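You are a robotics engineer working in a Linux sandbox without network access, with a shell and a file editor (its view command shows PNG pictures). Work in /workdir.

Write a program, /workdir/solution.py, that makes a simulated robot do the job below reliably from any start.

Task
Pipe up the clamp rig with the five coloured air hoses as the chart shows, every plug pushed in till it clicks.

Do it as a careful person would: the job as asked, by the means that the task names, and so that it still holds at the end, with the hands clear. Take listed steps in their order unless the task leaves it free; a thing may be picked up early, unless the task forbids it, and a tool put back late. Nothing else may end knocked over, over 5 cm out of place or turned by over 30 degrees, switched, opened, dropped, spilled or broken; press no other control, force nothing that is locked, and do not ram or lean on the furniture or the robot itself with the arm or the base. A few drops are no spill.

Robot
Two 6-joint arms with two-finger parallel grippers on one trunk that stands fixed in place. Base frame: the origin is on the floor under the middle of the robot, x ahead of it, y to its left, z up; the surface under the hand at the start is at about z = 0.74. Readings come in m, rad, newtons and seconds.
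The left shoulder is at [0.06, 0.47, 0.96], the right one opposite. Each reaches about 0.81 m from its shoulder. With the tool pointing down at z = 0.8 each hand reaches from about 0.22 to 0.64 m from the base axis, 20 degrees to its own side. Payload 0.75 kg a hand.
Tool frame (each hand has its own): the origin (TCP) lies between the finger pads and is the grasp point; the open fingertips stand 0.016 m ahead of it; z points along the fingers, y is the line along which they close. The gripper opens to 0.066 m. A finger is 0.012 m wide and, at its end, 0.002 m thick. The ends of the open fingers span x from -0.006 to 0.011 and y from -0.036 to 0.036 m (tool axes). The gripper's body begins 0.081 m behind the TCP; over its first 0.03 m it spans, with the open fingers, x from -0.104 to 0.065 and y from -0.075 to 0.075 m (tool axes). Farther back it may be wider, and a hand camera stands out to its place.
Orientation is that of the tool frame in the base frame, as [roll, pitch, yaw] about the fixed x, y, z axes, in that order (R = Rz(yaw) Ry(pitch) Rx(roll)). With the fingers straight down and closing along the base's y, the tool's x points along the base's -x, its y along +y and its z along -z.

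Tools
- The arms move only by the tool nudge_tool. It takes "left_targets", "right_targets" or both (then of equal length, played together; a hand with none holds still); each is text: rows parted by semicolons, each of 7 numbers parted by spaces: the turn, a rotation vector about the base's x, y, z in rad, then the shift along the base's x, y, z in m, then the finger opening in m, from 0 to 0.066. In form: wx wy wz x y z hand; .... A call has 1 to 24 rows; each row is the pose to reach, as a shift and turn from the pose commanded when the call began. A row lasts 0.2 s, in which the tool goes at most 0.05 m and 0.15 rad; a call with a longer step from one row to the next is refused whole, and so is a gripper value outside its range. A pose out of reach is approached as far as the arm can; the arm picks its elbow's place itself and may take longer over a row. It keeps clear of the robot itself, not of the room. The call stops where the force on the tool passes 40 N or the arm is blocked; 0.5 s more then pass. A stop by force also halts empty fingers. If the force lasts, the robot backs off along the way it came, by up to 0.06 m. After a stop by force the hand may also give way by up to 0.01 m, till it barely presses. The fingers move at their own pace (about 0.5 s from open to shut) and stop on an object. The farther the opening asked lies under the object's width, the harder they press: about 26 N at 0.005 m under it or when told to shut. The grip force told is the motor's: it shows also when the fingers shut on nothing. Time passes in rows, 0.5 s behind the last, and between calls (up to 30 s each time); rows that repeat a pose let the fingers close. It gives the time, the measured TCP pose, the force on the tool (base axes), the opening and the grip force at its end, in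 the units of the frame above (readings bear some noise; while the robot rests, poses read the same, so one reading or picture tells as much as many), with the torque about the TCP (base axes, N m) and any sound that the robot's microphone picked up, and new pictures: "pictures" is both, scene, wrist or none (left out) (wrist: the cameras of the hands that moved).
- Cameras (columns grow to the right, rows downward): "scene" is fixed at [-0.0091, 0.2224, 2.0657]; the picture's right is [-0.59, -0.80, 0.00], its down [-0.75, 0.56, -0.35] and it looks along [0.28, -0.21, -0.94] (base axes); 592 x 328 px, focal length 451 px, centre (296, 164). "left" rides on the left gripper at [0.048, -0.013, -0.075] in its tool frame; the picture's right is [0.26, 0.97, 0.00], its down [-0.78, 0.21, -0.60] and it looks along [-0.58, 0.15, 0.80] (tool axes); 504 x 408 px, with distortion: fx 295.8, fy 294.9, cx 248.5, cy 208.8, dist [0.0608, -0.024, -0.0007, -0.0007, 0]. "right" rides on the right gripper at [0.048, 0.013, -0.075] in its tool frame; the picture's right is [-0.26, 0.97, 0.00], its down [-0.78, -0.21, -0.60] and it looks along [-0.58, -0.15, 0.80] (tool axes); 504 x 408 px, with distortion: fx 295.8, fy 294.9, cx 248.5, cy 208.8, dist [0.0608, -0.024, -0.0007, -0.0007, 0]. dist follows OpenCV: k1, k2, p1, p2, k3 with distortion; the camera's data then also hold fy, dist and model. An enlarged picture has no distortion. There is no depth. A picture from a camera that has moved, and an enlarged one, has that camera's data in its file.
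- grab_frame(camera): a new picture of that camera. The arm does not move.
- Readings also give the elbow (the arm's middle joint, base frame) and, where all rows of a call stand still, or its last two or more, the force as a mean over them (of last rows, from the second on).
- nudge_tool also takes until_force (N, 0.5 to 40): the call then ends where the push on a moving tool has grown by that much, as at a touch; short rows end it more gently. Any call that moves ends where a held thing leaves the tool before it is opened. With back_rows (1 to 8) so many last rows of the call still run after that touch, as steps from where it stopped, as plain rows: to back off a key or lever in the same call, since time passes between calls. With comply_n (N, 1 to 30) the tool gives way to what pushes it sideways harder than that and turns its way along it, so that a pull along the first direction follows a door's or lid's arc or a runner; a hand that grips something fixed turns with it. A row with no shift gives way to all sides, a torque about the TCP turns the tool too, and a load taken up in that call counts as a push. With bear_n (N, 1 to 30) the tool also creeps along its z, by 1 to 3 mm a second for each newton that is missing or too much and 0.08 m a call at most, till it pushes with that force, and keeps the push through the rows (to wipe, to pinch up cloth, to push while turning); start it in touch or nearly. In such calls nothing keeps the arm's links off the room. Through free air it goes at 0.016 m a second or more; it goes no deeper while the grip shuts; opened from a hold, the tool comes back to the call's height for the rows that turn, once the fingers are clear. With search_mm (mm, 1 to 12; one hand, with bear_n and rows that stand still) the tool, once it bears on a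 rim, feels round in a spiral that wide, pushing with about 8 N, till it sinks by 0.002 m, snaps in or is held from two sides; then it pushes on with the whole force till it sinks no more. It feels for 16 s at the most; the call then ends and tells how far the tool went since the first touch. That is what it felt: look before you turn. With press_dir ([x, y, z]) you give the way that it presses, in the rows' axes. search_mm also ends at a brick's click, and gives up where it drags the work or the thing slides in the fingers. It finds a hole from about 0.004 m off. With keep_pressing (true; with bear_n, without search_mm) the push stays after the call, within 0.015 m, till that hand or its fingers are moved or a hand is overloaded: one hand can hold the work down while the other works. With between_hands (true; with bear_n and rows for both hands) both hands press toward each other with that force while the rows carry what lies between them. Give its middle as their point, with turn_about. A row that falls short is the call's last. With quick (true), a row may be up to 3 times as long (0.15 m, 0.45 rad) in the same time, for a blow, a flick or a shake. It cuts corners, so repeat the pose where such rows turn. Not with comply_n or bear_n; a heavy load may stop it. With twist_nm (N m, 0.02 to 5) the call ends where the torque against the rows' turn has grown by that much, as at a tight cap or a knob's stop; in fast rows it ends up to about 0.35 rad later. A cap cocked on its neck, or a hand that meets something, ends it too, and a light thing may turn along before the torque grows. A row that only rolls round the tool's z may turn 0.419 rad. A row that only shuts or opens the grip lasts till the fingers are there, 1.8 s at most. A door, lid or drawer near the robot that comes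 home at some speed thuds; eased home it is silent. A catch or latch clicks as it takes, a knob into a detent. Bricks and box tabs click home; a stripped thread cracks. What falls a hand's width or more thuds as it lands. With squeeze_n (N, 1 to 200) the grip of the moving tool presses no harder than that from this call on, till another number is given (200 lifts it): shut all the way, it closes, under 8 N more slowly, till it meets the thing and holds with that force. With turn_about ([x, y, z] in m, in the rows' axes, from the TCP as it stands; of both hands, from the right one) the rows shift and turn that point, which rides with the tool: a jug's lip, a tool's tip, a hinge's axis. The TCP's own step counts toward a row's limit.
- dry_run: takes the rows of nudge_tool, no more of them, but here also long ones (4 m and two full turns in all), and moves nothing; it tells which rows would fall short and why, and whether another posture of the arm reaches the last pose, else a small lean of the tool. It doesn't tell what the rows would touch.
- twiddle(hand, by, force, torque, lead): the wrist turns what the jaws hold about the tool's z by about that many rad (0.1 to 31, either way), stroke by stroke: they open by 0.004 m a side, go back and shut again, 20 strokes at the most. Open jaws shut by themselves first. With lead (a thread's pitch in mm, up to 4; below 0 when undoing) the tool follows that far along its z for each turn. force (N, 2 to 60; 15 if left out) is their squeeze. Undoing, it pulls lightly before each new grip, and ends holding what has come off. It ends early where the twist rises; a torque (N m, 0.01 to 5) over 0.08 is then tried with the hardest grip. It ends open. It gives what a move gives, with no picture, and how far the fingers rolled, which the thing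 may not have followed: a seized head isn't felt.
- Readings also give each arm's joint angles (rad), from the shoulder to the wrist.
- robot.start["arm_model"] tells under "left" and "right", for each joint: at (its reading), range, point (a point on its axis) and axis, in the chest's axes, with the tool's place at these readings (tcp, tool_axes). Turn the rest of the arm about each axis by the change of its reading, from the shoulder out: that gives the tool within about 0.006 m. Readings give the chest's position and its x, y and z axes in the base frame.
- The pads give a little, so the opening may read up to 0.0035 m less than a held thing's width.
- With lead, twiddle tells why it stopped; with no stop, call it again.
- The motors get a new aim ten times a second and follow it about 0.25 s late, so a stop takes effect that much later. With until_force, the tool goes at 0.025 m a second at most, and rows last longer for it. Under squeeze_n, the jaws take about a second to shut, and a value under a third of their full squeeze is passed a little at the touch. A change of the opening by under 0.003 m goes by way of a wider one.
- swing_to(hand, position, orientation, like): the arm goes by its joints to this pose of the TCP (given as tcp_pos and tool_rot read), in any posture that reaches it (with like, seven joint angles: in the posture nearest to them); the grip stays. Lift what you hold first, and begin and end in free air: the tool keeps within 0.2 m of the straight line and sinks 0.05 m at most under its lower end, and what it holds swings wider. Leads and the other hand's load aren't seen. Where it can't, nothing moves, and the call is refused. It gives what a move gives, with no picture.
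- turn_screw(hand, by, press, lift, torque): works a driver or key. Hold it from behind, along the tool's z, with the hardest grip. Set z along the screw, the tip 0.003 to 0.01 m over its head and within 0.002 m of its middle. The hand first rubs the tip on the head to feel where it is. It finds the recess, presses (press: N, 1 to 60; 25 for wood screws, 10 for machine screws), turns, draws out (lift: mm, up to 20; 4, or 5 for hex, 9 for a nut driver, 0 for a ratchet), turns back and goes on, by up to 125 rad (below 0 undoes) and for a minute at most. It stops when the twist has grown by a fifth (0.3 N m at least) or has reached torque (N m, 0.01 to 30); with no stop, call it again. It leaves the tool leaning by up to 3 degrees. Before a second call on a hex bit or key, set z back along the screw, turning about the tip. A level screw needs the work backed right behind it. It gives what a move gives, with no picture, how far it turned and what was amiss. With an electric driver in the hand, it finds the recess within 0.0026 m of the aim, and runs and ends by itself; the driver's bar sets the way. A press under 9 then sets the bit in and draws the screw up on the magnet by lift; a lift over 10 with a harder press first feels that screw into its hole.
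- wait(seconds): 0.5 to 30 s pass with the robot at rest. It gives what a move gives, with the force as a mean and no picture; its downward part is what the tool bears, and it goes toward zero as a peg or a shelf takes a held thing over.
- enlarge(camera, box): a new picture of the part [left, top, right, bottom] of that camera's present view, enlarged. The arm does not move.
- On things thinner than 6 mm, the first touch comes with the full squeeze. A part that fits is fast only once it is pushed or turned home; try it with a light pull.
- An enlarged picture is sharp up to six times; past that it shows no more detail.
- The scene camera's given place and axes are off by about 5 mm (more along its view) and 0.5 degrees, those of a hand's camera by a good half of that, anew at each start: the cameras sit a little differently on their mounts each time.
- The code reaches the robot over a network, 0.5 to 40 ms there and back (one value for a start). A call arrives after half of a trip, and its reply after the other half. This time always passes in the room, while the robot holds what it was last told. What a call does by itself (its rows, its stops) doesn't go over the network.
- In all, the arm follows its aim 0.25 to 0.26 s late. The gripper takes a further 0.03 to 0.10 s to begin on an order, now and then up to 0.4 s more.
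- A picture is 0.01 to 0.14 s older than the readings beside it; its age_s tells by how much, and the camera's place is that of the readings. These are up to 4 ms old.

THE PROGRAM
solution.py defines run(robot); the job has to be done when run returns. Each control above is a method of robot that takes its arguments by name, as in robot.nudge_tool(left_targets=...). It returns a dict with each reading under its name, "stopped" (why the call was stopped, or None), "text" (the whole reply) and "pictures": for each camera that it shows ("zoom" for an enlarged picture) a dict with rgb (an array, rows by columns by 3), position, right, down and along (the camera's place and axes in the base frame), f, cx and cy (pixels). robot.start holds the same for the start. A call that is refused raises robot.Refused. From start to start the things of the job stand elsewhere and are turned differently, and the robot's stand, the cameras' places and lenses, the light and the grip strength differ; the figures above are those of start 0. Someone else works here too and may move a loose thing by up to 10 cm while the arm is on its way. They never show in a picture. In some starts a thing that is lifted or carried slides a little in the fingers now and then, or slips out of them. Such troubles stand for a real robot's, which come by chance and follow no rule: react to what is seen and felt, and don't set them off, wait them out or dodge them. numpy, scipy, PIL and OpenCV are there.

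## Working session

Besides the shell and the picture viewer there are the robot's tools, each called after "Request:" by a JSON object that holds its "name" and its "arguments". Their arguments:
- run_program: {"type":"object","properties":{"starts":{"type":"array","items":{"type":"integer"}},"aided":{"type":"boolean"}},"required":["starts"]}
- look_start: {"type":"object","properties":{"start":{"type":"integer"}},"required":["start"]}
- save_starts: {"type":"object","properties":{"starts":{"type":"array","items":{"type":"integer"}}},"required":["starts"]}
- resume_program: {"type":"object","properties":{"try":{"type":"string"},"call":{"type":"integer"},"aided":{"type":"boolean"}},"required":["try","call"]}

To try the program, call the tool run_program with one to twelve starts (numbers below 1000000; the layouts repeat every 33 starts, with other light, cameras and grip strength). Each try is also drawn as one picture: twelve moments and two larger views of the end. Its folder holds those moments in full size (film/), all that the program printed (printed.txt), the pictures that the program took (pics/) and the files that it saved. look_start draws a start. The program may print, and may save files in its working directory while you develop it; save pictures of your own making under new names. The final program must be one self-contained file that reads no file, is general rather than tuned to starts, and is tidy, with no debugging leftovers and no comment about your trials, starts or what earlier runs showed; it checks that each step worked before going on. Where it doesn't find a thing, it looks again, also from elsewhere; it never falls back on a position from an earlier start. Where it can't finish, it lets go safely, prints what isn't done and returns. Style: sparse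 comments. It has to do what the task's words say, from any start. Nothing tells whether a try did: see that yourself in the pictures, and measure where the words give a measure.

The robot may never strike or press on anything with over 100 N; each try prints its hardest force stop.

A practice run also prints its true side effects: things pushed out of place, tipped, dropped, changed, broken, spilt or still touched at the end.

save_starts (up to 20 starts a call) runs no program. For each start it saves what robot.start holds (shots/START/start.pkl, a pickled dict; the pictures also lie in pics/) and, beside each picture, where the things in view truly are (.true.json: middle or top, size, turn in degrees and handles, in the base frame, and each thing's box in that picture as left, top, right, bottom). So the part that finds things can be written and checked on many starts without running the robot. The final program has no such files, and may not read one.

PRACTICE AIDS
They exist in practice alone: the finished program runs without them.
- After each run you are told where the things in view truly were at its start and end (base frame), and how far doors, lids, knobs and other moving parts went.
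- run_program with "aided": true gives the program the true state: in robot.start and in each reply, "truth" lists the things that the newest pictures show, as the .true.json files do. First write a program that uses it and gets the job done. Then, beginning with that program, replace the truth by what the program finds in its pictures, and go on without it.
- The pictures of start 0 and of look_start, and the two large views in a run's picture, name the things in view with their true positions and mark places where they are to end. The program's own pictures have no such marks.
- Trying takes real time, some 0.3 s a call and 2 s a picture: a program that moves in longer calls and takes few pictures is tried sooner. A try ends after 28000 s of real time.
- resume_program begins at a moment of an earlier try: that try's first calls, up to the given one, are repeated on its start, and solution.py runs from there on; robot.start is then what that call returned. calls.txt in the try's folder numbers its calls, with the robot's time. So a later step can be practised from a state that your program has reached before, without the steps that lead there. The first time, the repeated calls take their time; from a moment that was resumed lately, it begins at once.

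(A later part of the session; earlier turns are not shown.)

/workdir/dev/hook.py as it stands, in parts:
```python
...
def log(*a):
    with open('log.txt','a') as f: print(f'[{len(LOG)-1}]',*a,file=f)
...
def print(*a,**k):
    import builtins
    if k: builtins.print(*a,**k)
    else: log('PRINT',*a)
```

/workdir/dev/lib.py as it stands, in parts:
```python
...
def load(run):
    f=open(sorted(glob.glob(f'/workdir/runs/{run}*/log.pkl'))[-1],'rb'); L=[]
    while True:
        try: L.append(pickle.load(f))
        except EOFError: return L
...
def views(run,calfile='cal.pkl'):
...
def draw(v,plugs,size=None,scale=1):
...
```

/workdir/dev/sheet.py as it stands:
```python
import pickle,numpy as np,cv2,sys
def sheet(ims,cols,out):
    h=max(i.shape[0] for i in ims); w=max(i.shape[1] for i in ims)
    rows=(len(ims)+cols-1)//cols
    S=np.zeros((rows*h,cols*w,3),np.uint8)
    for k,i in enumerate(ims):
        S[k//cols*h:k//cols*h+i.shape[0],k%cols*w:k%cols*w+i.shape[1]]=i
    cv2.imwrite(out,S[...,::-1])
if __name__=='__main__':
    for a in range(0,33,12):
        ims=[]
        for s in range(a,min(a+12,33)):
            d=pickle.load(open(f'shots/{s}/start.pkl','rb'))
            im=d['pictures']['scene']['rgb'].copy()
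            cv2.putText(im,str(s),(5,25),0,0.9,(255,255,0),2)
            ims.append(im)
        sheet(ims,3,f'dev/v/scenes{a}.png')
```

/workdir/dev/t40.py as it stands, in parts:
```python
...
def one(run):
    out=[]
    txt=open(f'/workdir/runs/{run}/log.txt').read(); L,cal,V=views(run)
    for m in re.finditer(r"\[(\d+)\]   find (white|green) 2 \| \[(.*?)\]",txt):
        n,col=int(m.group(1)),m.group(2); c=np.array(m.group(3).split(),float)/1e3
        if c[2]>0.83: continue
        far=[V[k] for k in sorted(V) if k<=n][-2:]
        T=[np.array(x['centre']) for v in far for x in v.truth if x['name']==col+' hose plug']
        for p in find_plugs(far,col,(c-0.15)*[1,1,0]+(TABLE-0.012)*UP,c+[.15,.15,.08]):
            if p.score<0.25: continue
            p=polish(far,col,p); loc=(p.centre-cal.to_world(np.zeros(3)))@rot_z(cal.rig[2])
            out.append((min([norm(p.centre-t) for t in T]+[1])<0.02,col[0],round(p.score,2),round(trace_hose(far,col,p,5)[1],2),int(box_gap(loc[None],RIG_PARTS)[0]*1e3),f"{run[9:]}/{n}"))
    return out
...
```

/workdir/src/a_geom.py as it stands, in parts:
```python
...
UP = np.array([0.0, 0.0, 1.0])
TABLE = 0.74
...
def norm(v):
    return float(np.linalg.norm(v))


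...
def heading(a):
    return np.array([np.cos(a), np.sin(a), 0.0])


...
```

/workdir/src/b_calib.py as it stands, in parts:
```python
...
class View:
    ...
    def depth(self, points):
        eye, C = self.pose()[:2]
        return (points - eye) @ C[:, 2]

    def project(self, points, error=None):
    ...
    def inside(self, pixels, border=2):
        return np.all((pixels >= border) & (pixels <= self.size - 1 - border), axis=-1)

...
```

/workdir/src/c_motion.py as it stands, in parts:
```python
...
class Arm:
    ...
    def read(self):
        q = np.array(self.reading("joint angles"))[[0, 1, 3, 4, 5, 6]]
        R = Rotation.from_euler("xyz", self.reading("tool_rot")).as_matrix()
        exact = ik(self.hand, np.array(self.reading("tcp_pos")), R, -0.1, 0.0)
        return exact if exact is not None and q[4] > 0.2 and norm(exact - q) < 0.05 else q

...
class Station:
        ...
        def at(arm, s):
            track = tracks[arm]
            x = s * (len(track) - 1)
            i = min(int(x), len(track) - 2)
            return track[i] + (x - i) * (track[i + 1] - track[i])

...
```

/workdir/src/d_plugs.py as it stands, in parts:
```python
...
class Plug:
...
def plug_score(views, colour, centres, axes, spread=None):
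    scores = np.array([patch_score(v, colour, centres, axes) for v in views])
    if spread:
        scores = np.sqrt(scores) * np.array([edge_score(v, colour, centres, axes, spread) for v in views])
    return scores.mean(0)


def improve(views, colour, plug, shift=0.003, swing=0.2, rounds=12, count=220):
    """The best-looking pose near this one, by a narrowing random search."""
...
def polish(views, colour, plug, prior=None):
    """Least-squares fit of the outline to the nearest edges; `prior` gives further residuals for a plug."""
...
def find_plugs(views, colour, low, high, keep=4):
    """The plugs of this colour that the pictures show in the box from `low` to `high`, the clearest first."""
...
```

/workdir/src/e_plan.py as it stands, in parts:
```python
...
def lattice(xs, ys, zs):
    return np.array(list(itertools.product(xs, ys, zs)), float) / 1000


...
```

```bash
cd /workdir; cat dev/sum.sh dev/rg.sh dev/sv.py dev/sv2.py dev/ed.py dev/lib.py; for s in 0 8 27 5 11 22 30 17; do echo "--- $s"; grep -h "PRINT" runs/024_start$s/log.txt | cut -c1-110; done
```

```text
# usage: sum.sh run-glob : setbacks and outcomes
for d in /workdir/runs/$1*; do echo "#### $(basename $d) ok:$(grep -c '\] DONE' $d/log.txt) $(grep END $d/log.txt) enter-:$(grep -c 'enter -> False' $d/log.txt) search:$(grep -c 'reply.*first touch' $d/log.txt) push-:$(grep -c 'push -> False' $d/log.txt)"; grep "PRINT\|FAILED\|ENOUGH\|Error\|REFUSED" $d/log.txt | grep -v "All five" | sed 's/np.float64//g; s/PRINT //; s/a move was stopped: stopped in//' | cut -c1-${2:-125} | uniq -c -f1 | sed "s,^ *1 ,,; s,^ *,,"; done
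# usage: rg.sh run lo hi : full log between calls
awk -v lo=$2 -v hi=$3 '{n=$1; gsub(/[\[\]]/,"",n); if (n+0>=lo && n+0<=hi) print}' /workdir/runs/$1*/log.txt | grep -v "None ..stops so far" | sed 's/np.float64//g; s/  */ /g' | cut -c1-${4:-150}
# usage: sv.py run cols scale call... : pictures by call number
exec(open('/workdir/dev/lib.py').read())
L=load(sys.argv[1]); ims=[]
for a in sys.argv[4:]:
    lo,_,hi=a.partition('-')
    for k in range(int(lo),min(int(hi or lo)+1,len(L))):
        for c,pic in L[k][2].get('pictures',{}).items():
            im=cv2.resize(pic['rgb'],None,fx=float(sys.argv[3]),fy=float(sys.argv[3]),interpolation=cv2.INTER_AREA).copy()
            cv2.putText(im,f"{k} {L[k][1].get('camera',c)}",(4,16),0,.5,(255,0,255),2); ims.append(im)
sheet(ims,int(sys.argv[2]),'/workdir/dev/v/s.png'); print(len(ims))
# usage: sv2.py cols scale run:call[-call] ...
exec(open('/workdir/dev/lib.py').read())
ims=[]; C={}
for a in sys.argv[3:]:
    run,_,a=a.partition(':')
    L=C.get(run) or C.setdefault(run,load(run))
    lo,_,hi=a.partition('-')
    for k in range(int(lo),min(int(hi or lo)+1,len(L))):
        for c,pic in L[k][2].get('pictures',{}).items():
            im=cv2.resize(pic['rgb'],(int(504*float(sys.argv[2])),int(408*float(sys.argv[2]))),interpolation=cv2.INTER_AREA).copy()
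            cv2.putText(im,f"{run[9:]}/{k} {L[k][1].get('camera',c)[0]}",(4,16),0,.5,(255,0,255),2); ims.append(im)
sheet(ims,int(sys.argv[1]),'/workdir/dev/v/s.png'); print(len(ims))
def sub(p,old,new,count=1):
    p='/workdir/'+p; s=open(p).read(); assert old in s,(p,old); open(p,'w').write(s.replace(old,new,count))
def between(p,a,b,new):
    p='/workdir/'+p; s=open(p).read(); i=s.index(a); j=s.index(b,i) if b else len(s); open(p,'w').write(s[:i]+new+s[j:])
import pickle,glob,sys,time,os
for f in sorted(glob.glob('/workdir/src/*.py')): exec(compile(open(f).read(),f,'exec'))
exec(open('/workdir/dev/sheet.py').read().split("if __name__")[0])
np.set_printoptions(precision=4,suppress=True,linewidth=200)
def u8(a): return np.clip(a,0,255).astype(np.uint8)
def jq(r,h): return np.array(r[h+'_joint angles'])[[0,1,3,4,5,6]]
def load(run):
    f=open(sorted(glob.glob(f'/workdir/runs/{run}*/log.pkl'))[-1],'rb'); L=[]
    while True:
        try: L.append(pickle.load(f))
        except EOFError: return L
def mm(v): return np.round(np.asarray(v)*1e3,1)
def dg(v): return np.round(np.degrees(v),1)
def views(run,calfile='cal.pkl'):
    L=load(run); d=sorted(glob.glob(f'/workdir/runs/{run}*'))[-1]
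    cal=Calibration(); cal.rig,cal.error,cal.mount,gain=pickle.load(open(calfile if '/' in calfile else d+'/'+calfile,'rb'))[:4]
    V={}; st=None
    for i,(n,k,r) in enumerate(L):
        if 'left_tcp_pos' in r: st=r
        for c,pic in r.get('pictures',{}).items():
            h=k.get('camera') if c=='zoom' else c
            if h in HANDS: V[i]=View(cal,h,pic,jq(st,h),st[h+'_width'],gain[h]); V[i].truth=r.get('truth')
    return L,cal,V
def draw(v,plugs,size=None,scale=1):
    im=u8(v.rgb).copy()
    im=cv2.resize(im,None,fx=scale,fy=scale,interpolation=cv2.INTER_CUBIC)
    for p in plugs:
        P=v.project(edge_points(v,p.centre[None],p.axis[None])[0][0])
        for s in P: cv2.polylines(im,[np.round(((s+.5)*scale-.5)*16).astype(np.int32)],False,(255,0,255),1,cv2.LINE_AA,4)
    if size:
        c=(v.project(plugs[0].at(-.005))*scale).astype(int); im=np.pad(im,((size,size),(size,size),(0,0)))
        c=np.clip(c,0,v.size*scale).astype(int); im=im[c[1]+size//2:c[1]+size//2+size,c[0]+size//2:c[0]+size//2+size].copy()
    return im
class Fake:
    class Refused(Exception): pass
    def __init__(s,st): s.start=st
def offline(run,n):
    L=load(run); d=sorted(glob.glob(f'/workdir/runs/{run}*'))[-1]
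    st=dict([r for _,_,r in L[:n+1] if 'left_tcp_pos' in r][-1]); st['pictures']=L[0][2]['pictures']
    job=Job(Fake(st)); S=pickle.load(open(f'{d}/state{n}.pkl','rb')); c=job.cal
    c.rig,c.error,c.mount,job.station.gain,job.room.seated=S['rig'],S['error'],S['mount'],S['gain'],S['seated']
    if S.get('chart') and 'pose' in S['chart']: job.room.chart=Chart.__new__(Chart); job.room.chart.__dict__=S['chart']
    for h,a in job.arms.items():
        a.command,a.sag,a.opening,held=S['arms'][h]; a.held=held and Plug(*held); a.lens.mount=c.mount[h]
    return job
--- 0
[463] PRINT All five hoses have clicked in at both ends.
--- 8
[479] PRINT All five hoses have clicked in at both ends.
--- 27
[119] PRINT red hose: a move was stopped: stopped in row 1 (right hand): the force on the tool passed its limi
[506] PRINT All five hoses have clicked in at both ends.
--- 5
[64] PRINT red hose: a move was stopped: stopped in row 1 (right hand): the held thing left the tool; the comm
[486] PRINT white hose: the left arm can't reach that far
[486] PRINT white hose: the plug in the left hand can't be brought to its port
[563] PRINT All five hoses have clicked in at both ends.
--- 11
[234] PRINT blue hose: the plug in the left hand isn't seen
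[490] PRINT white hose: the hanging white plug can't be gripped
[556] PRINT white hose: the left arm can't reach that far
[556] PRINT white hose: the plug in the left hand can't be brought to its port
[632] PRINT All five hoses have clicked in at both ends.
--- 22
[129] PRINT red hose: the plug in the left hand didn't click into port S
[464] PRINT white hose: the white plug is no longer where it was
[573] PRINT All five hoses have clicked in at both ends.
--- 30
[389] PRINT white hose: the hanging white plug wasn't found
[397] PRINT white hose: the hanging white plug wasn't found
[405] PRINT white hose: the hanging white plug wasn't found
[453] PRINT white hose: the hanging white plug wasn't found
[527] PRINT white hose: the left arm can't reach that far
[527] PRINT white hose: the plug in the left hand can't be brought to its port
[564] PRINT white hose: the plug in the right hand is not held
[653] PRINT All five hoses have clicked in at both ends.
--- 17
[403] PRINT white hose: the white plug is no longer where it was
[417] PRINT white hose: the white plug is no longer where it was
[430] PRINT white hose: the white plug is no longer where it was
[483] PRINT white hose: the white plug is no longer where it was
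[497] PRINT white hose: the white plug is no longer where it was
[511] PRINT white hose: the white plug is no longer where it was
[563] PRINT white hose: the hanging white plug can't be gripped
[571] PRINT white hose: the hanging white plug wasn't found
[579] PRINT white hose: the hanging white plug can't be gripped
[630] PRINT white hose: the white plug is no longer where it was
[685] PRINT white hose: the hanging white plug can't be gripped
[819] PRINT white hose: a move was stopped: stopped in row 4 (left hand): the force on the tool passed its lim
[859] PRINT All five hoses have clicked in at both ends.
```

```bash
cd /workdir; sh dev/rg.sh 024_start17 378 432 190 | cut -c1-190; python3 dev/sv.py 024_start17 4 0.6 388-403 
```

```text
[381] find white 2 | [322.8 11.1 740.3] tilt 86 az 68 s=0.52 err [-1.2 -3.9 -6.7] ttilt 90 | [282.6 25.7 740.1] tilt 85 az 68 s=0.50 err [-1.4 -4.3 -6.9] ttilt 90
[382] take right side [ 0.17 -0.04 0.98] 63.0
[384] refind [322.4 13.8 745. ] tilt 90 az 70 s=0.60 err [-1.6 -1.2 -2. ] ttilt 90 moved [-0.3 2.6 4.3]
[386] refind [322.6 14.3 746.3] tilt 88 az 70 s=0.66 err [-1.4 -0.7 -0.7] ttilt 90 moved [0.2 0.5 1.3]
[390] close_in [ 1.4 0.6 -0.4] [ 1. 1. -1. 1. -1. -1.]
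[391] took tip [28. 0. 26.2] slant 61.3 y 0.0 s=0.00 w=14.5 F 33.4
[393] held right tip [26. 0. 25.9] slant 61.1 y 0.2 s=0.79 w=14.5 | [320. 9.4 770. ] tilt 87 az 70 s=0.79 err [-2. -2.6 -1. ] ttilt 89
[394] == ('hand_over', ['white', ['4', 'D']]) t 647.8 cpu 149
[397] held right tip [26. -0.1 26.2] slant 60.4 y -0.0 s=0.84 w=14.4 | [ 234.1 -151.6 1125.1] tilt 69 az -180 s=0.84 err [-1.9 1.4 1.1] ttilt 72
[401] find white 2 | [ 338.5 -193.2 887.1] tilt 15 az -157 s=0.37 err [ 0.5 -8.2 2.1] ttilt 15 | [405.8 -27.9 877.2] tilt 56 az 33 s=0.28 err [ 67.8 157.1 -7.8] ttilt 15 | [417.8 -27.3 849.4
[401] take left side [-0.62 0.78 0.11] 50.0
[403] find white 1 | [ 381.3 -229.7 913.1] tilt 103 az 4 s=0.27 err [ 43.3 -44.7 28.1] ttilt 15 | [ 357.3 -217.8 916.5] tilt 73 az -104 s=0.27 err [ 19.3 -32.8 31.5] ttilt 15 | [ 336.5 -144.
[403] PRINT white hose: the white plug is no longer where it was
[403] == ('recover', 'the white plug is no longer where it was') t 677.2 cpu 160
[407] == ('hand_over', ['white', ['4', 'D']]) t 685.6 cpu 160
[410] held right tip [26. -0.5 26.1] slant 60.8 y -0.7 s=0.70 w=14.6 | [ 245.5 -99. 1127.1] tilt 70 az 150 s=0.70 err [-1.5 1. 0.1] ttilt 73
[414] find white 2 | [ 337.8 -191.3 888.6] tilt 15 az -162 s=0.34 err [-0.2 -6.3 3.6] ttilt 15 | [416.3 -27.6 850.9] tilt 97 az 9 s=0.24 err [ 78.3 157.4 -34.1] ttilt 15 | [430.9 -42.5 866.3
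[414] take left side [-0.48 0.87 0.07] 50.0
[417] find white 1 | [ 334. -197.6 920.2] tilt 110 az -84 s=0.28 err [ -4. -12.6 35.2] ttilt 15 | [ 346.8 -214.7 900.5] tilt 23 az 14 s=0.22 err [ 8.8 -29.7 15.5] ttilt 15 | [ 353.2 -173.9 9
[417] PRINT white hose: the white plug is no longer where it was
[417] == ('recover', 'the white plug is no longer where it was') t 717.6 cpu 172
[421] == ('hand_over', ['white', ['4', 'D']]) t 725.9 cpu 172
[424] held right tip [26.1 -0.6 26. ] slant 61.4 y -1.0 s=0.82 w=14.5 | [ 242.9 -195.2 1125.9] tilt 70 az -154 s=0.82 err [-2.1 1.8 1.9] ttilt 73
[428] find white 2 | [ 350.9 -191.7 882.3] tilt 15 az -144 s=0.34 err [-0.1 -9.7 -0.7] ttilt 15 | [419.4 -30.2 849.9] tilt 99 az 6 s=0.25 err [ 68.4 151.8 -33.1] ttilt 15 | [350.3 -42.6 879.
[428] take left side [-0.85 0.52 0.08] 50.0
[430] find white 1 | [ 350.5 -187. 883.8] tilt 15 az -139 s=0.41 err [-0.5 -4. 0.8] ttilt 15 | [ 363. -174.3 854.7] tilt 93 az 86 s=0.26 err [ 12. 8.7 -28.3] ttilt 15 | [ 383.7 -189.6 834.8]
[430] PRINT white hose: the white plug is no longer where it was
[430] == ('recover', 'the white plug is no longer where it was') t 752.5 cpu 182
[430] put_down right 14.5
5
```

```bash
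cd /workdir; python3 dev/sv.py 024_start17 3 0.9 399-403 412-417 426-430
```

```text
9
```

View /workdir/dev/v/s.png

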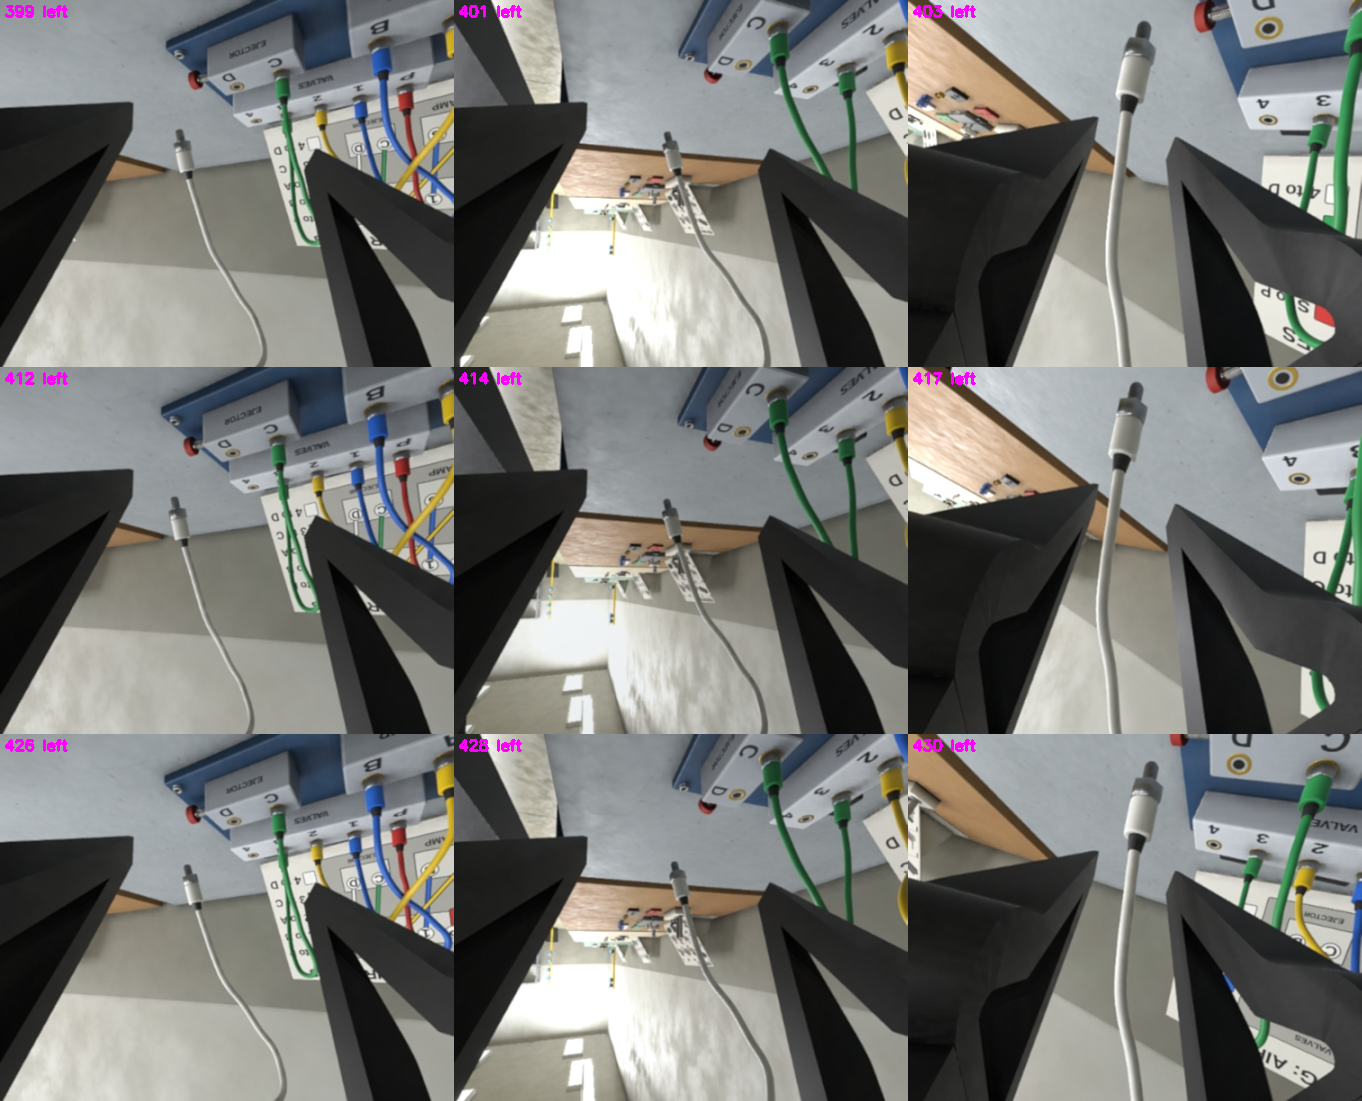

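```bash
cd /workdir; sh dev/rg.sh 024_start30 380 455 150 | grep -v "tip\|held\|close_in" | cut -c1-150; python3 dev/sv2.py 4 0.66 024_start30:385-389 024_start30:393-397 024_start30:449-453 024_start11:486-490 024_start22:456-464 024_start17:559-563 024_start17:567-571
```

```text
[382] == ('hand_over', ['white', ['4', 'D']]) t 637.5 cpu 143
[389] find white 2 | [413.5 -36.1 878.8] tilt 69 az 20 s=0.35 err [ 82.5 68.9 -26.2] ttilt 14 | [386.7 -50.4 862.4] tilt 72 az 83 s=0.30 err [ 55.7 54
[389] PRINT white hose: the hanging white plug wasn't found
[389] == ('recover', "the hanging white plug wasn't found") t 656.7 cpu 152
[390] == ('hand_over', ['white', ['4', 'D']]) t 668.2 cpu 152
[397] find white 2 | [416.9 -36.2 879.4] tilt 69 az 21 s=0.35 err [ 62.9 72.8 -26.6] ttilt 14 | [359.8 -47. 876. ] tilt 78 az 76 s=0.29 err [ 5.8 62. 
[397] PRINT white hose: the hanging white plug wasn't found
[397] == ('recover', "the hanging white plug wasn't found") t 684.8 cpu 162
[398] == ('hand_over', ['white', ['4', 'D']]) t 696.5 cpu 162
[405] find white 2 | [416. -36.1 878.1] tilt 68 az 21 s=0.35 err [102. 67.9 -25.9] ttilt 14 | [402.7 -89.9 789.1] tilt 99 az 89 s=0.31 err [ 88.7 14.1
[405] PRINT white hose: the hanging white plug wasn't found
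[405] == ('recover', "the hanging white plug wasn't found") t 712.3 cpu 170
[405] put_down right 13.5
[411] == ('fetch', ['white', ['4', 'D']]) t 735.6 cpu 172
[431] find white 1 | [504.2 662.9 750.1] tilt 94 az 80 s=0.20 err [173.2 775.9 -3.9] ttilt 55 | [485.1 614.7 854.8] tilt 95 az 141 s=0.20 err [154.1 7
[431] find white 1 | [508.7 66.3 757.4] tilt 48 az -173 s=0.47 err [177.7 179.3 3.4] ttilt 55 | [500. 10.8 762.3] tilt 83 az 112 s=0.41 err [169. 123.
[431] find white 1 | [547.5 70.8 737.5] tilt 102 az -12 s=0.53 err [216.5 183.8 -16.5] ttilt 55 | [389.6 -93. 863. ] tilt 96 az 176 s=0.45 err [ 58.6 
[431] find white 1 | [ 809.9 -218.2 775.9] tilt 33 az 10 s=0.46 err [ 478.9 -105.2 21.9] ttilt 55 | [ 645.3 -139.3 774.5] tilt 90 az 179 s=0.41 err [3
[431] find white 1 | [ 284.1 -195.7 737.4] tilt 80 az 169 s=0.45 err [ -3.9 3.3 -11.6] ttilt 81 | [ 369.3 -287. 859.5] tilt 107 az -6 s=0.23 err [ 81.
[431] find white 1 | [ 293.2 -203.7 756.8] tilt 79 az 164 s=0.64 err [ 5.2 -4.7 7.8] ttilt 81 | [ 313.2 -207.9 769.3] tilt 61 az -18 s=0.46 err [25.2 
[431] find white 1 | [ 335.7 -118.1 752.6] tilt 56 az 134 s=0.58 err [ 4.7 -5.1 -1.4] ttilt 55 | [533.6 15.9 859.9] tilt 128 az -72 s=0.42 err [202.6 
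[431] find white 1 | [ 334.8 -119.2 756.5] tilt 55 az 133 s=0.65 err [ 3.8 -6.2 2.5] ttilt 55 | [ 339.8 -128.2 766.4] tilt 33 az -43 s=0.42 err [ 8.8 
[431] find white 1 | [ 802.8 -320. 803.3] tilt 23 az 147 s=0.38 err [ 471.8 -207. 49.3] ttilt 55 | [ 482.5 -163.1 881. ] tilt 140 az 114 s=0.34 err [1
[435] find white 2 | [ 334.8 -118.2 754.2] tilt 56 az 133 s=0.59 err [ 3.8 -5.2 0.2] ttilt 55 | [ 485.9 -174. 723.6] tilt 66 az 30 s=0.27 err [154.9 -
[435] take right side [-0.83 -0.38 0.41] 50.0
[437] refind [ 335. -119.5 753.2] tilt 55 az 133 s=0.60 err [ 4. -6.5 -0.8] ttilt 55 moved [ 0. -1.3 -1.2]
[439] refind [ 333.7 -119.2 753.9] tilt 57 az 136 s=0.54 err [ 2.7 -6.2 -0.1] ttilt 55 moved [-1.3 0.3 0.7]
[446] == ('hand_over', ['white', ['4', 'D']]) t 821.0 cpu 209
[453] find white 2 | [418.4 -36.7 875. ] tilt 69 az 20 s=0.35 err [ 87.4 144.3 -38. ] ttilt 13 | [356.4 -47.5 873.7] tilt 76 az 75 s=0.28 err [ 25.4 1
[453] PRINT white hose: the hanging white plug wasn't found
[453] == ('recover', "the hanging white plug wasn't found") t 837.5 cpu 218
[454] == ('hand_over', ['white', ['4', 'D']]) t 849.4 cpu 218
23
```

View /workdir/dev/v/s.png

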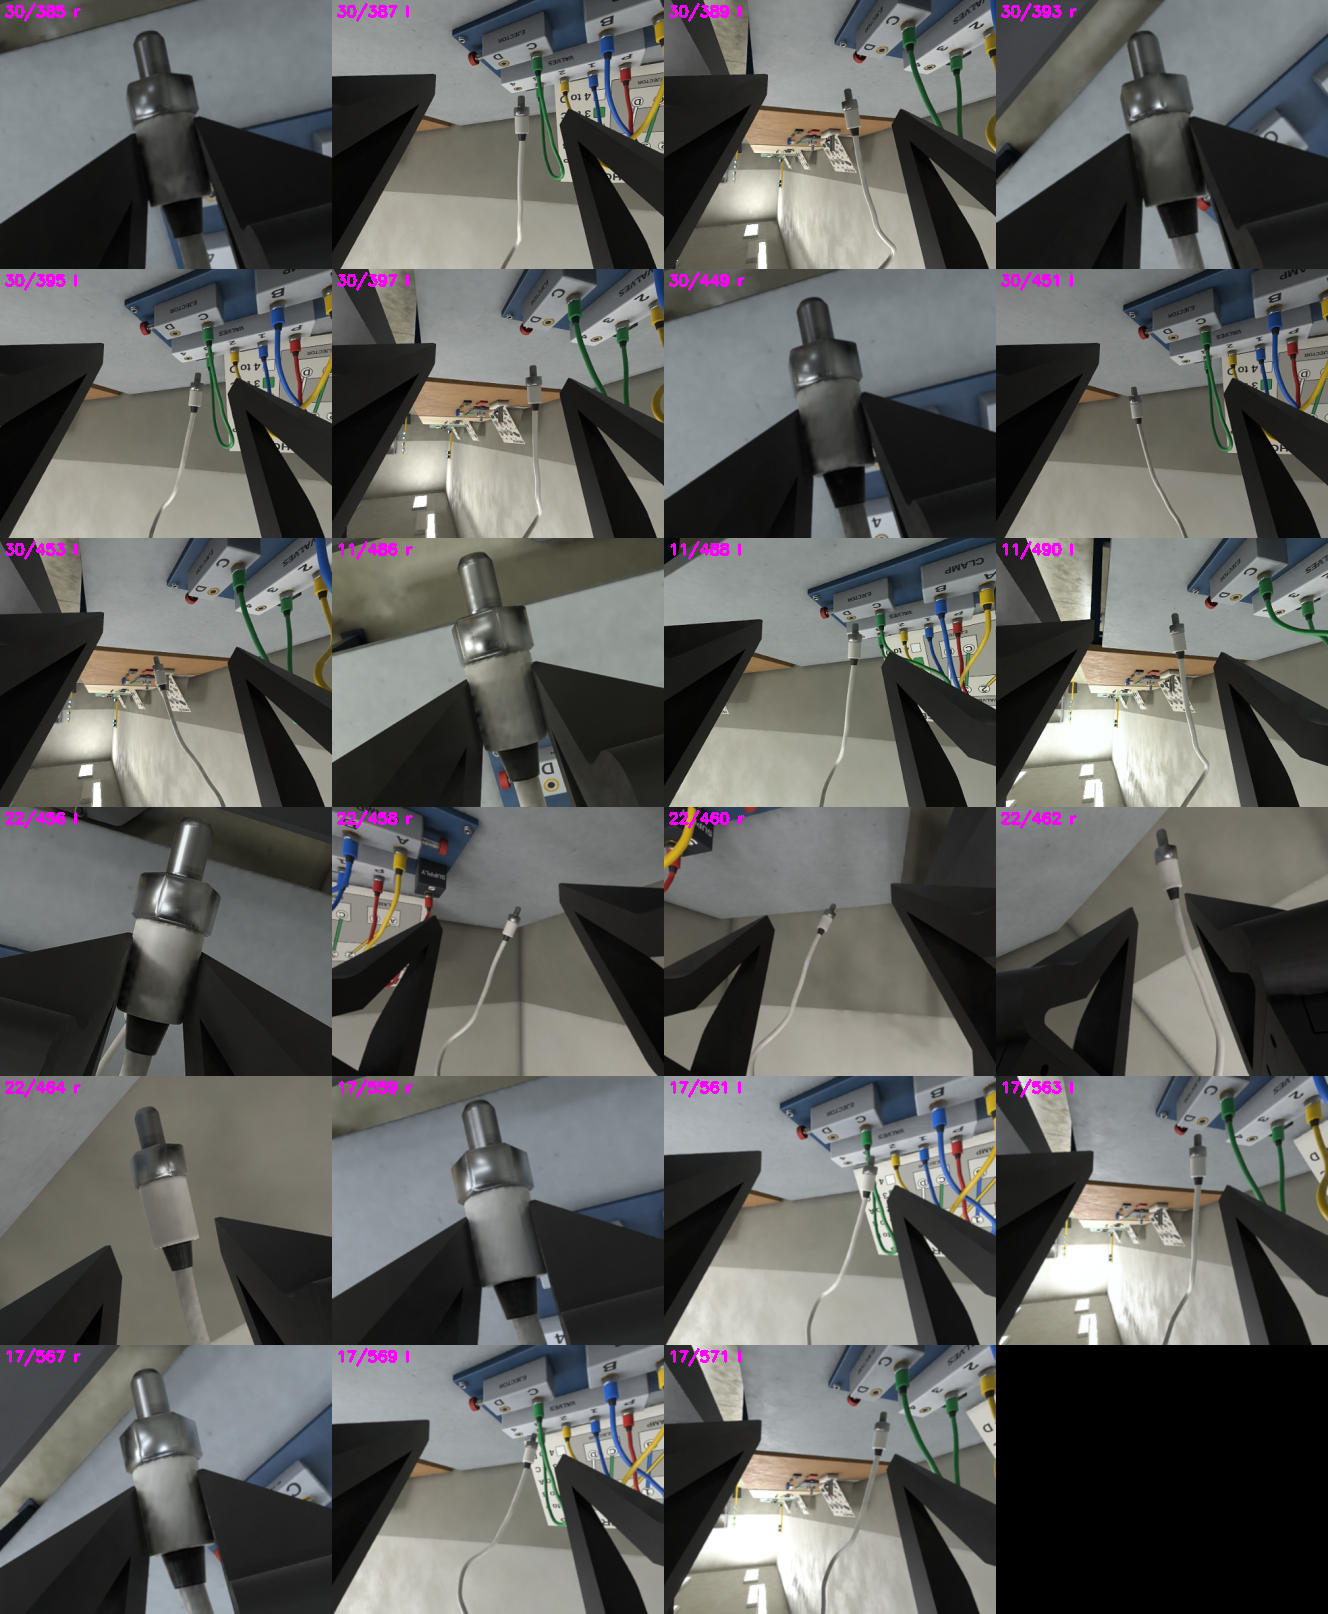

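```bash
cd /workdir; ls runs | tr '\n' ' '; du -sh runs; df -h . | tail -1; python3 - <<'E'
exec(open('/workdir/dev/lib.py').read())
L=load('024_start30')
for t in L[389][2]['truth']:
    if 'white' in t['name']: print(t)
E
grep -n "turn" dev/t42.py dev/t32.py | head; sed -n 1,75p src/b_calib.py
```

```text
002_start1 004_start0 005_start15 005_start25 006_start15 007_start0 007_start13 007_start8 008_start13 009_start15 010_start15 011_start15 012_start15 013_start0 013_start15 013_start8 014_start0 014_start15 014_start8 015_start0 015_start15 015_start8 016_start0 016_start15 016_start8 017_start15 018_start15 019_start15 020_start15 021_start15 022_start15 023_start0 023_start15 023_start20 023_start27 023_start3 023_start8 024_start0 024_start11 024_start17 024_start22 024_start27 024_start30 024_start5 024_start8 3.1G	runs
/dev/vda        252G  5.8G   76G   8% /
{'name': 'white air hose', 'centre': [0.347, -0.14, 1.065], 'corners': [[0.248, -0.151, 1.137], [0.401, -0.153, 1.076], [0.403, -0.144, 1.061], [0.248, -0.151, 1.137]], 'top_z': 1.144}
{'name': 'white hose plug', 'centre': [0.226, -0.152, 1.124], 'size': [0.015, 0.017, 0.04], 'yaw': 24.0, 'tilt': 60, 'foot_top_z': [1.106, 1.142]}
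{'name': 'white hose plug', 'centre': [0.331, -0.105, 0.905], 'size': [0.015, 0.017, 0.04], 'yaw': -85.0, 'tilt': 14, 'foot_top_z': [0.883, 0.927]}

# ---------------------------------------------------------------- pictures and calibration

class Calibration:
    """The rig's place, and for each arm: joint offsets, camera shift and turn, fingertip shift."""

    SPREAD = np.r_[np.radians([1.0, 1.0, 1.0, 3.0, 2.0, 1.5]), [0.004] * 3, [0.005] * 3, [0.0007] * 3]

    def __init__(self):
        self.rig = None
        self.error = {hand: np.zeros(15) for hand in HANDS}
        self.mount = {}
        self.marks = []

    def to_world(self, points, rig=None):
        x, y, yaw = self.rig if rig is None else rig
        return np.asarray(points) @ rot_z(yaw).T + [x, y, PORT_Z]

    def port(self, name):
        return self.to_world(PORTS[name])

    def fit(self):
        def residuals(x):
            errors = dict(zip(HANDS, x[3:].reshape(2, 15)))
            out = [errors[hand] / self.SPREAD for hand in HANDS]
            for view, points, pixels, sigma, on_hand in self.marks:
                e = errors[view.hand]
                if on_hand:
                    seen = view.project(view.tool_to_world(points, e), e)
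                else:
                    seen = view.project(self.to_world(points, x[:3]), e)
                out.append((seen - pixels).ravel() / sigma)
            return np.concatenate(out)

        x = np.r_[self.rig, self.error["left"], self.error["right"]]
        x = least_squares(residuals, x, loss="soft_l1", f_scale=2.0, x_scale=0.01, max_nfev=12).x
        self.rig = x[:3]
        self.error = dict(zip(HANDS, x[3:].reshape(2, 15)))


class View:
    """One picture of a hand camera, with the means to go between it and the room."""

    def __init__(self, cal, hand, pic, q, opening, gain=1.0):
        self.cal, self.hand, self.q, self.opening = cal, hand, q, opening
        self.rgb = pic["rgb"].astype(np.float32) * gain
        self.size = np.array(self.rgb.shape[1::-1])
        self.f = np.array([pic["f"], pic.get("fy", pic["f"])])
        self.centre = np.array([pic["cx"], pic["cy"]])
        self.dist = np.array(pic.get("dist", np.zeros(5)), float)
        u, _, vt = np.linalg.svd(np.column_stack([pic["right"], pic["down"], pic["along"]]))
        p, R = fk(hand, q)
        self.mount = cal.mount.setdefault(hand, (R.T @ (pic["position"] - p), R.T @ u @ vt))
        R = u @ vt @ self.mount[1].T
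        exact = ik(hand, pic["position"] - R @ self.mount[0], R, -0.1, 0.0)
        if exact is not None and abs(q[4]) > 0.05 and norm(exact - q) < 0.1:
            self.q = exact
        self.key = self.tones = None

    def pose(self, error=None):
        """Camera place and axes, then tool place and axes, as they truly are."""
        e = self.cal.error[self.hand] if error is None else error
        if e.tobytes() != self.key:
            p, R = fk(self.hand, self.q + e[:6])
            self.key = e.tobytes()
            self._pose = p + R @ (self.mount[0] + e[6:9]), R @ turn(e[9:12]) @ self.mount[1], p + R @ e[12:], R
        return self._pose

    @property
    def eye(self):
        return self.pose()[0]

    def tool_to_world(self, points, error=None):
        _, _, p, R = self.pose(error)
        return np.asarray(points) @ R.T + p
```

```bash
cd /workdir; cat > dev/wset.py <<'E'
exec(open('/workdir/dev/lib.py').read())
import re
cases=[]
for run in [os.path.basename(d) for d in sorted(glob.glob('/workdir/runs/02[34]*'))]:
    L,cal,V=views(run); col=stage=None; done=set()
    for line in open(f'/workdir/runs/{run}/log.txt'):
        m=re.match(r'\[(\d+)\] (.*)',line)
        if not m: continue
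        n,s=int(m[1]),m[2].strip()
        m=re.match(r"== \('(\w+)', \['(\w+)'",s)
        if m: stage,col=m[1],m[2]
        if col!='white' or n not in V: continue
        if s.startswith('find white 2'): kind,ks=('hang' if stage=='hand_over' else 'loc'),sorted(k for k in V if k<=n)[-2:]
        elif s.startswith('refind') or 'no longer' in s: kind,ks='ref',[n]
        else: continue
        if n in done: continue
        done.add(n)
        vs=[V[k] for k in ks]; T=[t for t in V[n].truth or [] if t['name']=='white hose plug']; P=[]
        for t in T:
            c=np.array(t['centre'])
            if c[2]>1.05 or not all(v.inside(v.project(c)) and v.depth(c)>0 for v in vs): continue
            ti=np.radians(t['tilt']); A=np.array([np.sin(ti)*heading(a)-s*np.cos(ti)*UP for a in np.arange(0,6.28,.2) for s in ((1,-1) if ti>1.2 else (1,))])
            D=lattice(*[(-4,0,4)]*3); C=np.repeat(c+D,len(A),0); AA=np.tile(A,(len(D),1))
            sc=plug_score(vs,'white',C,AA,0.002)
            p=max((improve(vs,'white',Plug(C[i],AA[i]),0.002,0.1) for i in np.argsort(-sc)[:3]),key=lambda p:p.score)
            P.append(polish(vs,'white',p))
        if P: cases.append(dict(run=run,n=n,kind=kind,views=vs,plugs=P))
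    print(run,len(cases),flush=True)
for c in cases:
    for v in c['views']: v.tones=None
pickle.dump(cases,open('/workdir/dev/wset.pkl','wb'))
ims=[]
for i,c in enumerate(cases):
    for p in c['plugs'][:1]:
        v=c['views'][-1]; s=110/(0.075*v.f[0]/v.depth(p.centre)); im=draw(v,[p],110,s)
        cv2.putText(im,f"{i} {p.score:.2f}",(2,12),0,.4,(255,255,0),1); ims.append(im)
sheet(ims,13,'/workdir/dev/v/s.png')
E
time python3 dev/wset.py | tail -1
```

```text
024_start8 157
real	4m55.172s
user	4m49.876s
sys	0m5.604s
```

View /workdir/dev/v/s.png

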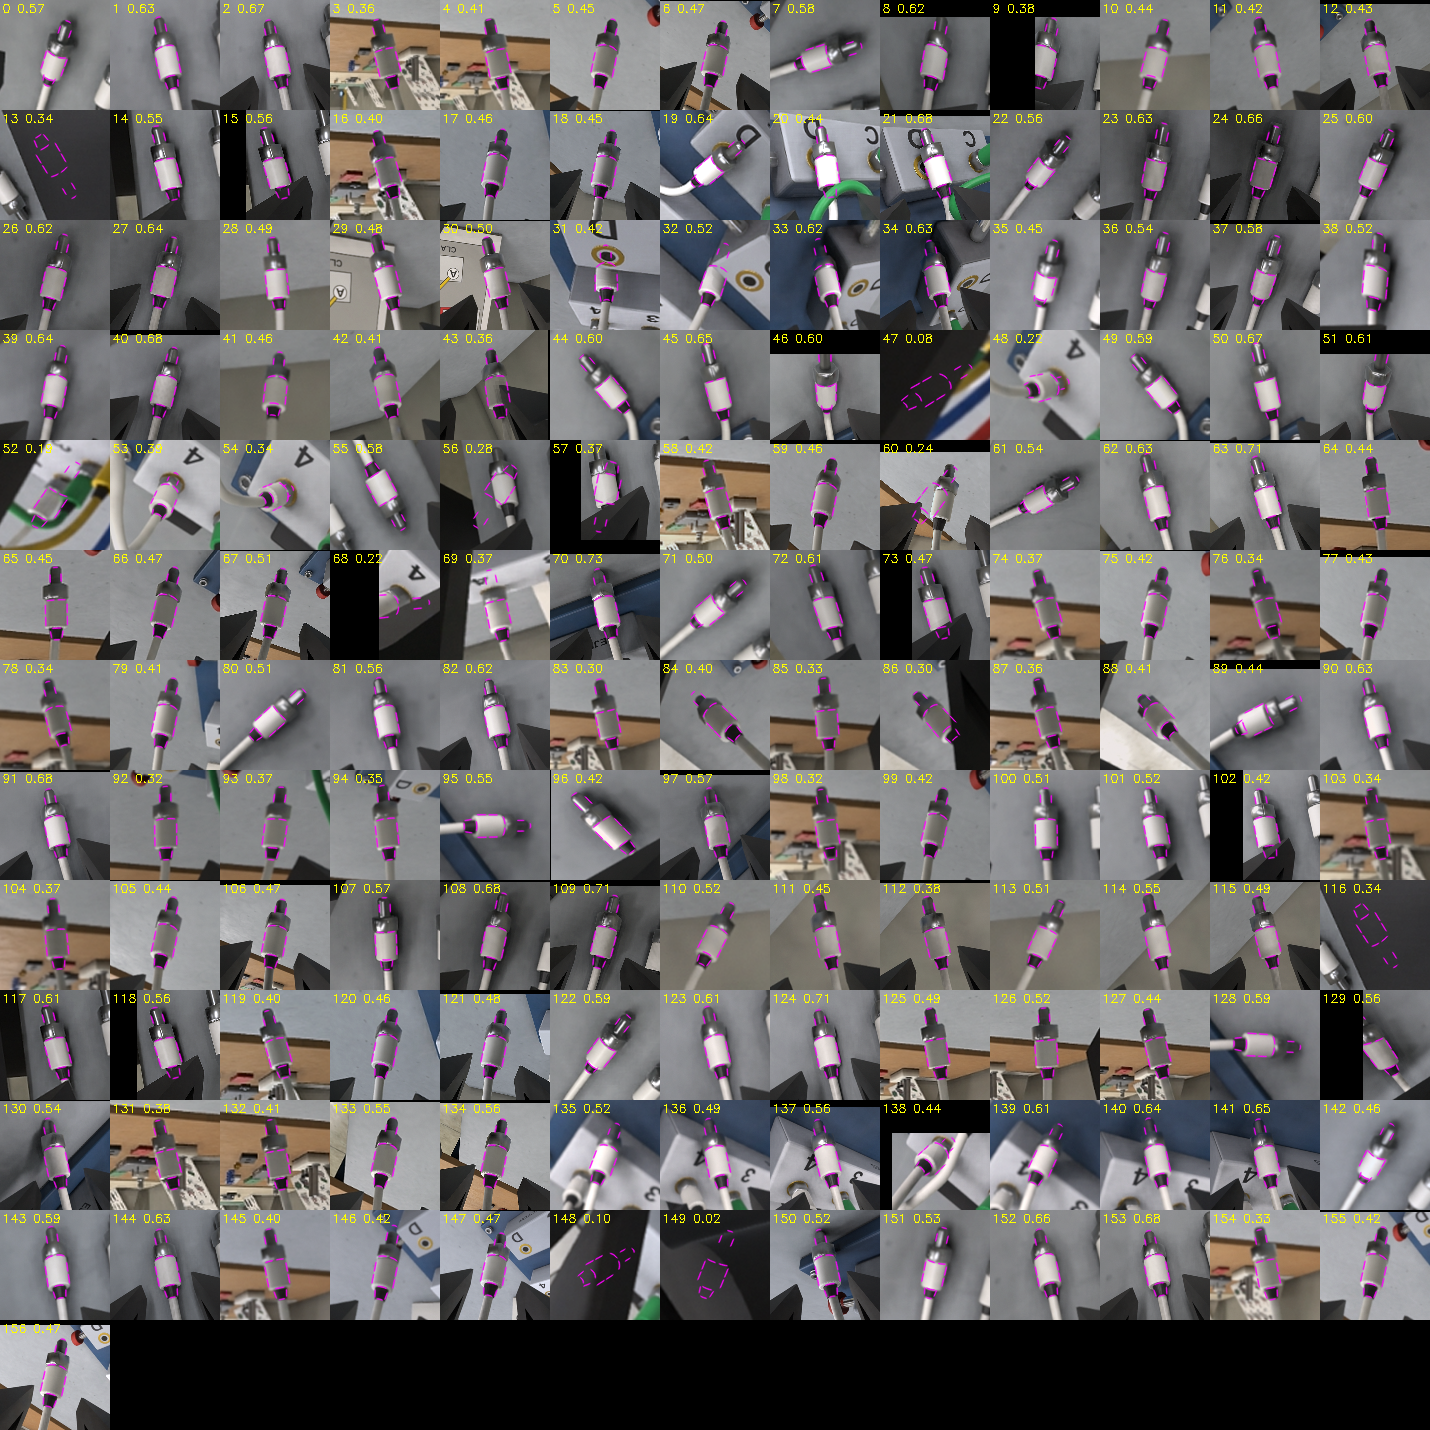

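```bash
cd /workdir; cat > dev/weval.py <<'E'
exec(open('/workdir/dev/lib.py').read())
from multiprocessing import Pool
cv2.setNumThreads(1)
C=pickle.load(open('/workdir/dev/wset.pkl','rb'))
BAD={13,31,32,47,48,52,53,54,56,60,68,69,116,138,148,149,86}
def box(c):
    p=c['plugs'][0]
    if c['kind']=='hang':
        g=np.array([0.33,0.15*np.sign(p.centre[1]),0.905]); return g-[.13,.13,.12],g+[.13,.13,.15]
    if c['kind']=='loc': return (p.centre-0.15)*[1,1,0]+(TABLE-0.012)*UP,p.centre+[.15,.15,.08]
    return p.centre-0.035,p.centre+0.035
def same(v,a,b): return all(norm(x.project(a.at(t))-x.project(b.at(t)))*x.depth(b.centre)/x.f[0]<0.005 for x in v for t in (-.02,0))
def one(i):
    c=C[i]; v=c['views']; t=time.process_time()
    kw=dict(hanging=True) if c['kind']=='hang' and 'hanging' in find_plugs.__code__.co_varnames else {}
    F=find_plugs(v,'white',*box(c),**kw)
    T=[np.array(t['centre']) for t in v[-1].truth if t['name']=='white hose plug']
    hit=[f for f in F if any(same(v,f,p) for p in c['plugs'])]
    neg=[f for f in F if f not in hit and all(max(norm(x.project(f.at(-.011))-x.project(t))*x.depth(t)/x.f[0] for x in v)>0.03 for t in T)]
    near=[f for f in F if f not in hit and f not in neg]
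    true=improve(v,'white',c['plugs'][0],0.002,0.1).score
    return i,c['kind'],true,hit,neg,near,time.process_time()-t
if __name__=='__main__':
    with Pool(2) as P: R=P.map(one,[i for i in range(len(C)) if i not in BAD])
    pickle.dump(R,open('/workdir/dev/wres.pkl','wb'))
    top=lambda x:max([p.score for p in x],default=0)
    for kind in ('hang','loc','ref'):
        r=[x for x in R if x[1]==kind]
        print(kind,len(r),'true',np.percentile([x[2] for x in r],[0,10,50,100]).round(2),'found',sum(bool(x[3]) for x in r),'first',sum(top(x[3])>max(top(x[4]),top(x[5])) for x in r),
          'neg',np.percentile([top(x[4]) for x in r],[50,90,100]).round(2),'near',np.percentile([top(x[5]) for x in r],[50,90,100]).round(2),'cpu',round(np.mean([x[6] for x in r]),1))
        print('   weak',[(x[0],round(x[2],2),round(top(x[3]),2),round(top(x[4]),2),round(top(x[5]),2)) for x in r if top(x[3])<max(top(x[4]),top(x[5]))+0.04])
E
export OMP_NUM_THREADS=1 OPENBLAS_NUM_THREADS=1; time python3 dev/weval.py | sed 's/np.float64//g; s/np.float32//g'
```

```text
hang 31 true [0.3  0.33 0.4  0.52] found 21 first 21 neg [0.28 0.35 0.35] near [0.  0.  0.3] cpu 7.4
   weak [(3, (0.36), 0, (0.32), 0), (64, (0.44), 0, (0.3), 0), (83, (0.3), 0, (0.27), (0.23)), (85, (0.33), 0, (0.27), 0), (87, (0.36), 0, (0.26), 0), (92, (0.32), (0.32), (0.28), 0), (93, (0.37), 0, (0.26), 0), (125, (0.49), 0, (0.35), 0), (126, (0.52), 0, (0.35), 0), (127, (0.44), 0, (0.35), 0), (131, (0.38), 0, (0.35), 0), (154, (0.33), (0.33), (0.31), 0)]
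loc 23 true [0.44 0.47 0.56 0.64] found 23 first 22 neg [0.25 0.3  0.31] near [0.   0.27 0.5 ] cpu 5.2
   weak [(89, (0.44), (0.45), (0.31), (0.5))]
ref 86 true [0.36 0.42 0.55 0.73] found 69 first 68 neg [0.   0.27 0.52] near [0.35 0.47 0.51] cpu 1.7
   weak [(6, (0.45), 0, (0.52), (0.45)), (14, (0.55), 0, 0, (0.48)), (18, (0.45), 0, 0, (0.31)), (20, (0.44), 0, 0, (0.41)), (46, (0.6), 0, 0, (0.44)), (51, (0.61), 0, 0, (0.45)), (57, (0.38), 0, 0, (0.5)), (59, (0.47), 0, 0, (0.35)), (67, (0.51), 0, 0, (0.47)), (75, (0.42), 0, 0, (0.38)), (84, (0.4), 0, 0, (0.35)), (88, (0.41), 0, (0.34), (0.28)), (102, (0.42), 0, 0, (0.47)), (106, (0.47), 0, 0, (0.44)), (112, (0.38), (0.29), (0.22), (0.28)), (121, (0.48), 0, 0, (0.32)), (133, (0.55), 0, 0, (0.49)), (147, (0.47), 0, 0, (0.38)), (156, (0.47), (0.4), (0.44), (0.25))]
real	4m31.634s
user	8m4.870s
sys	0m9.199s
```

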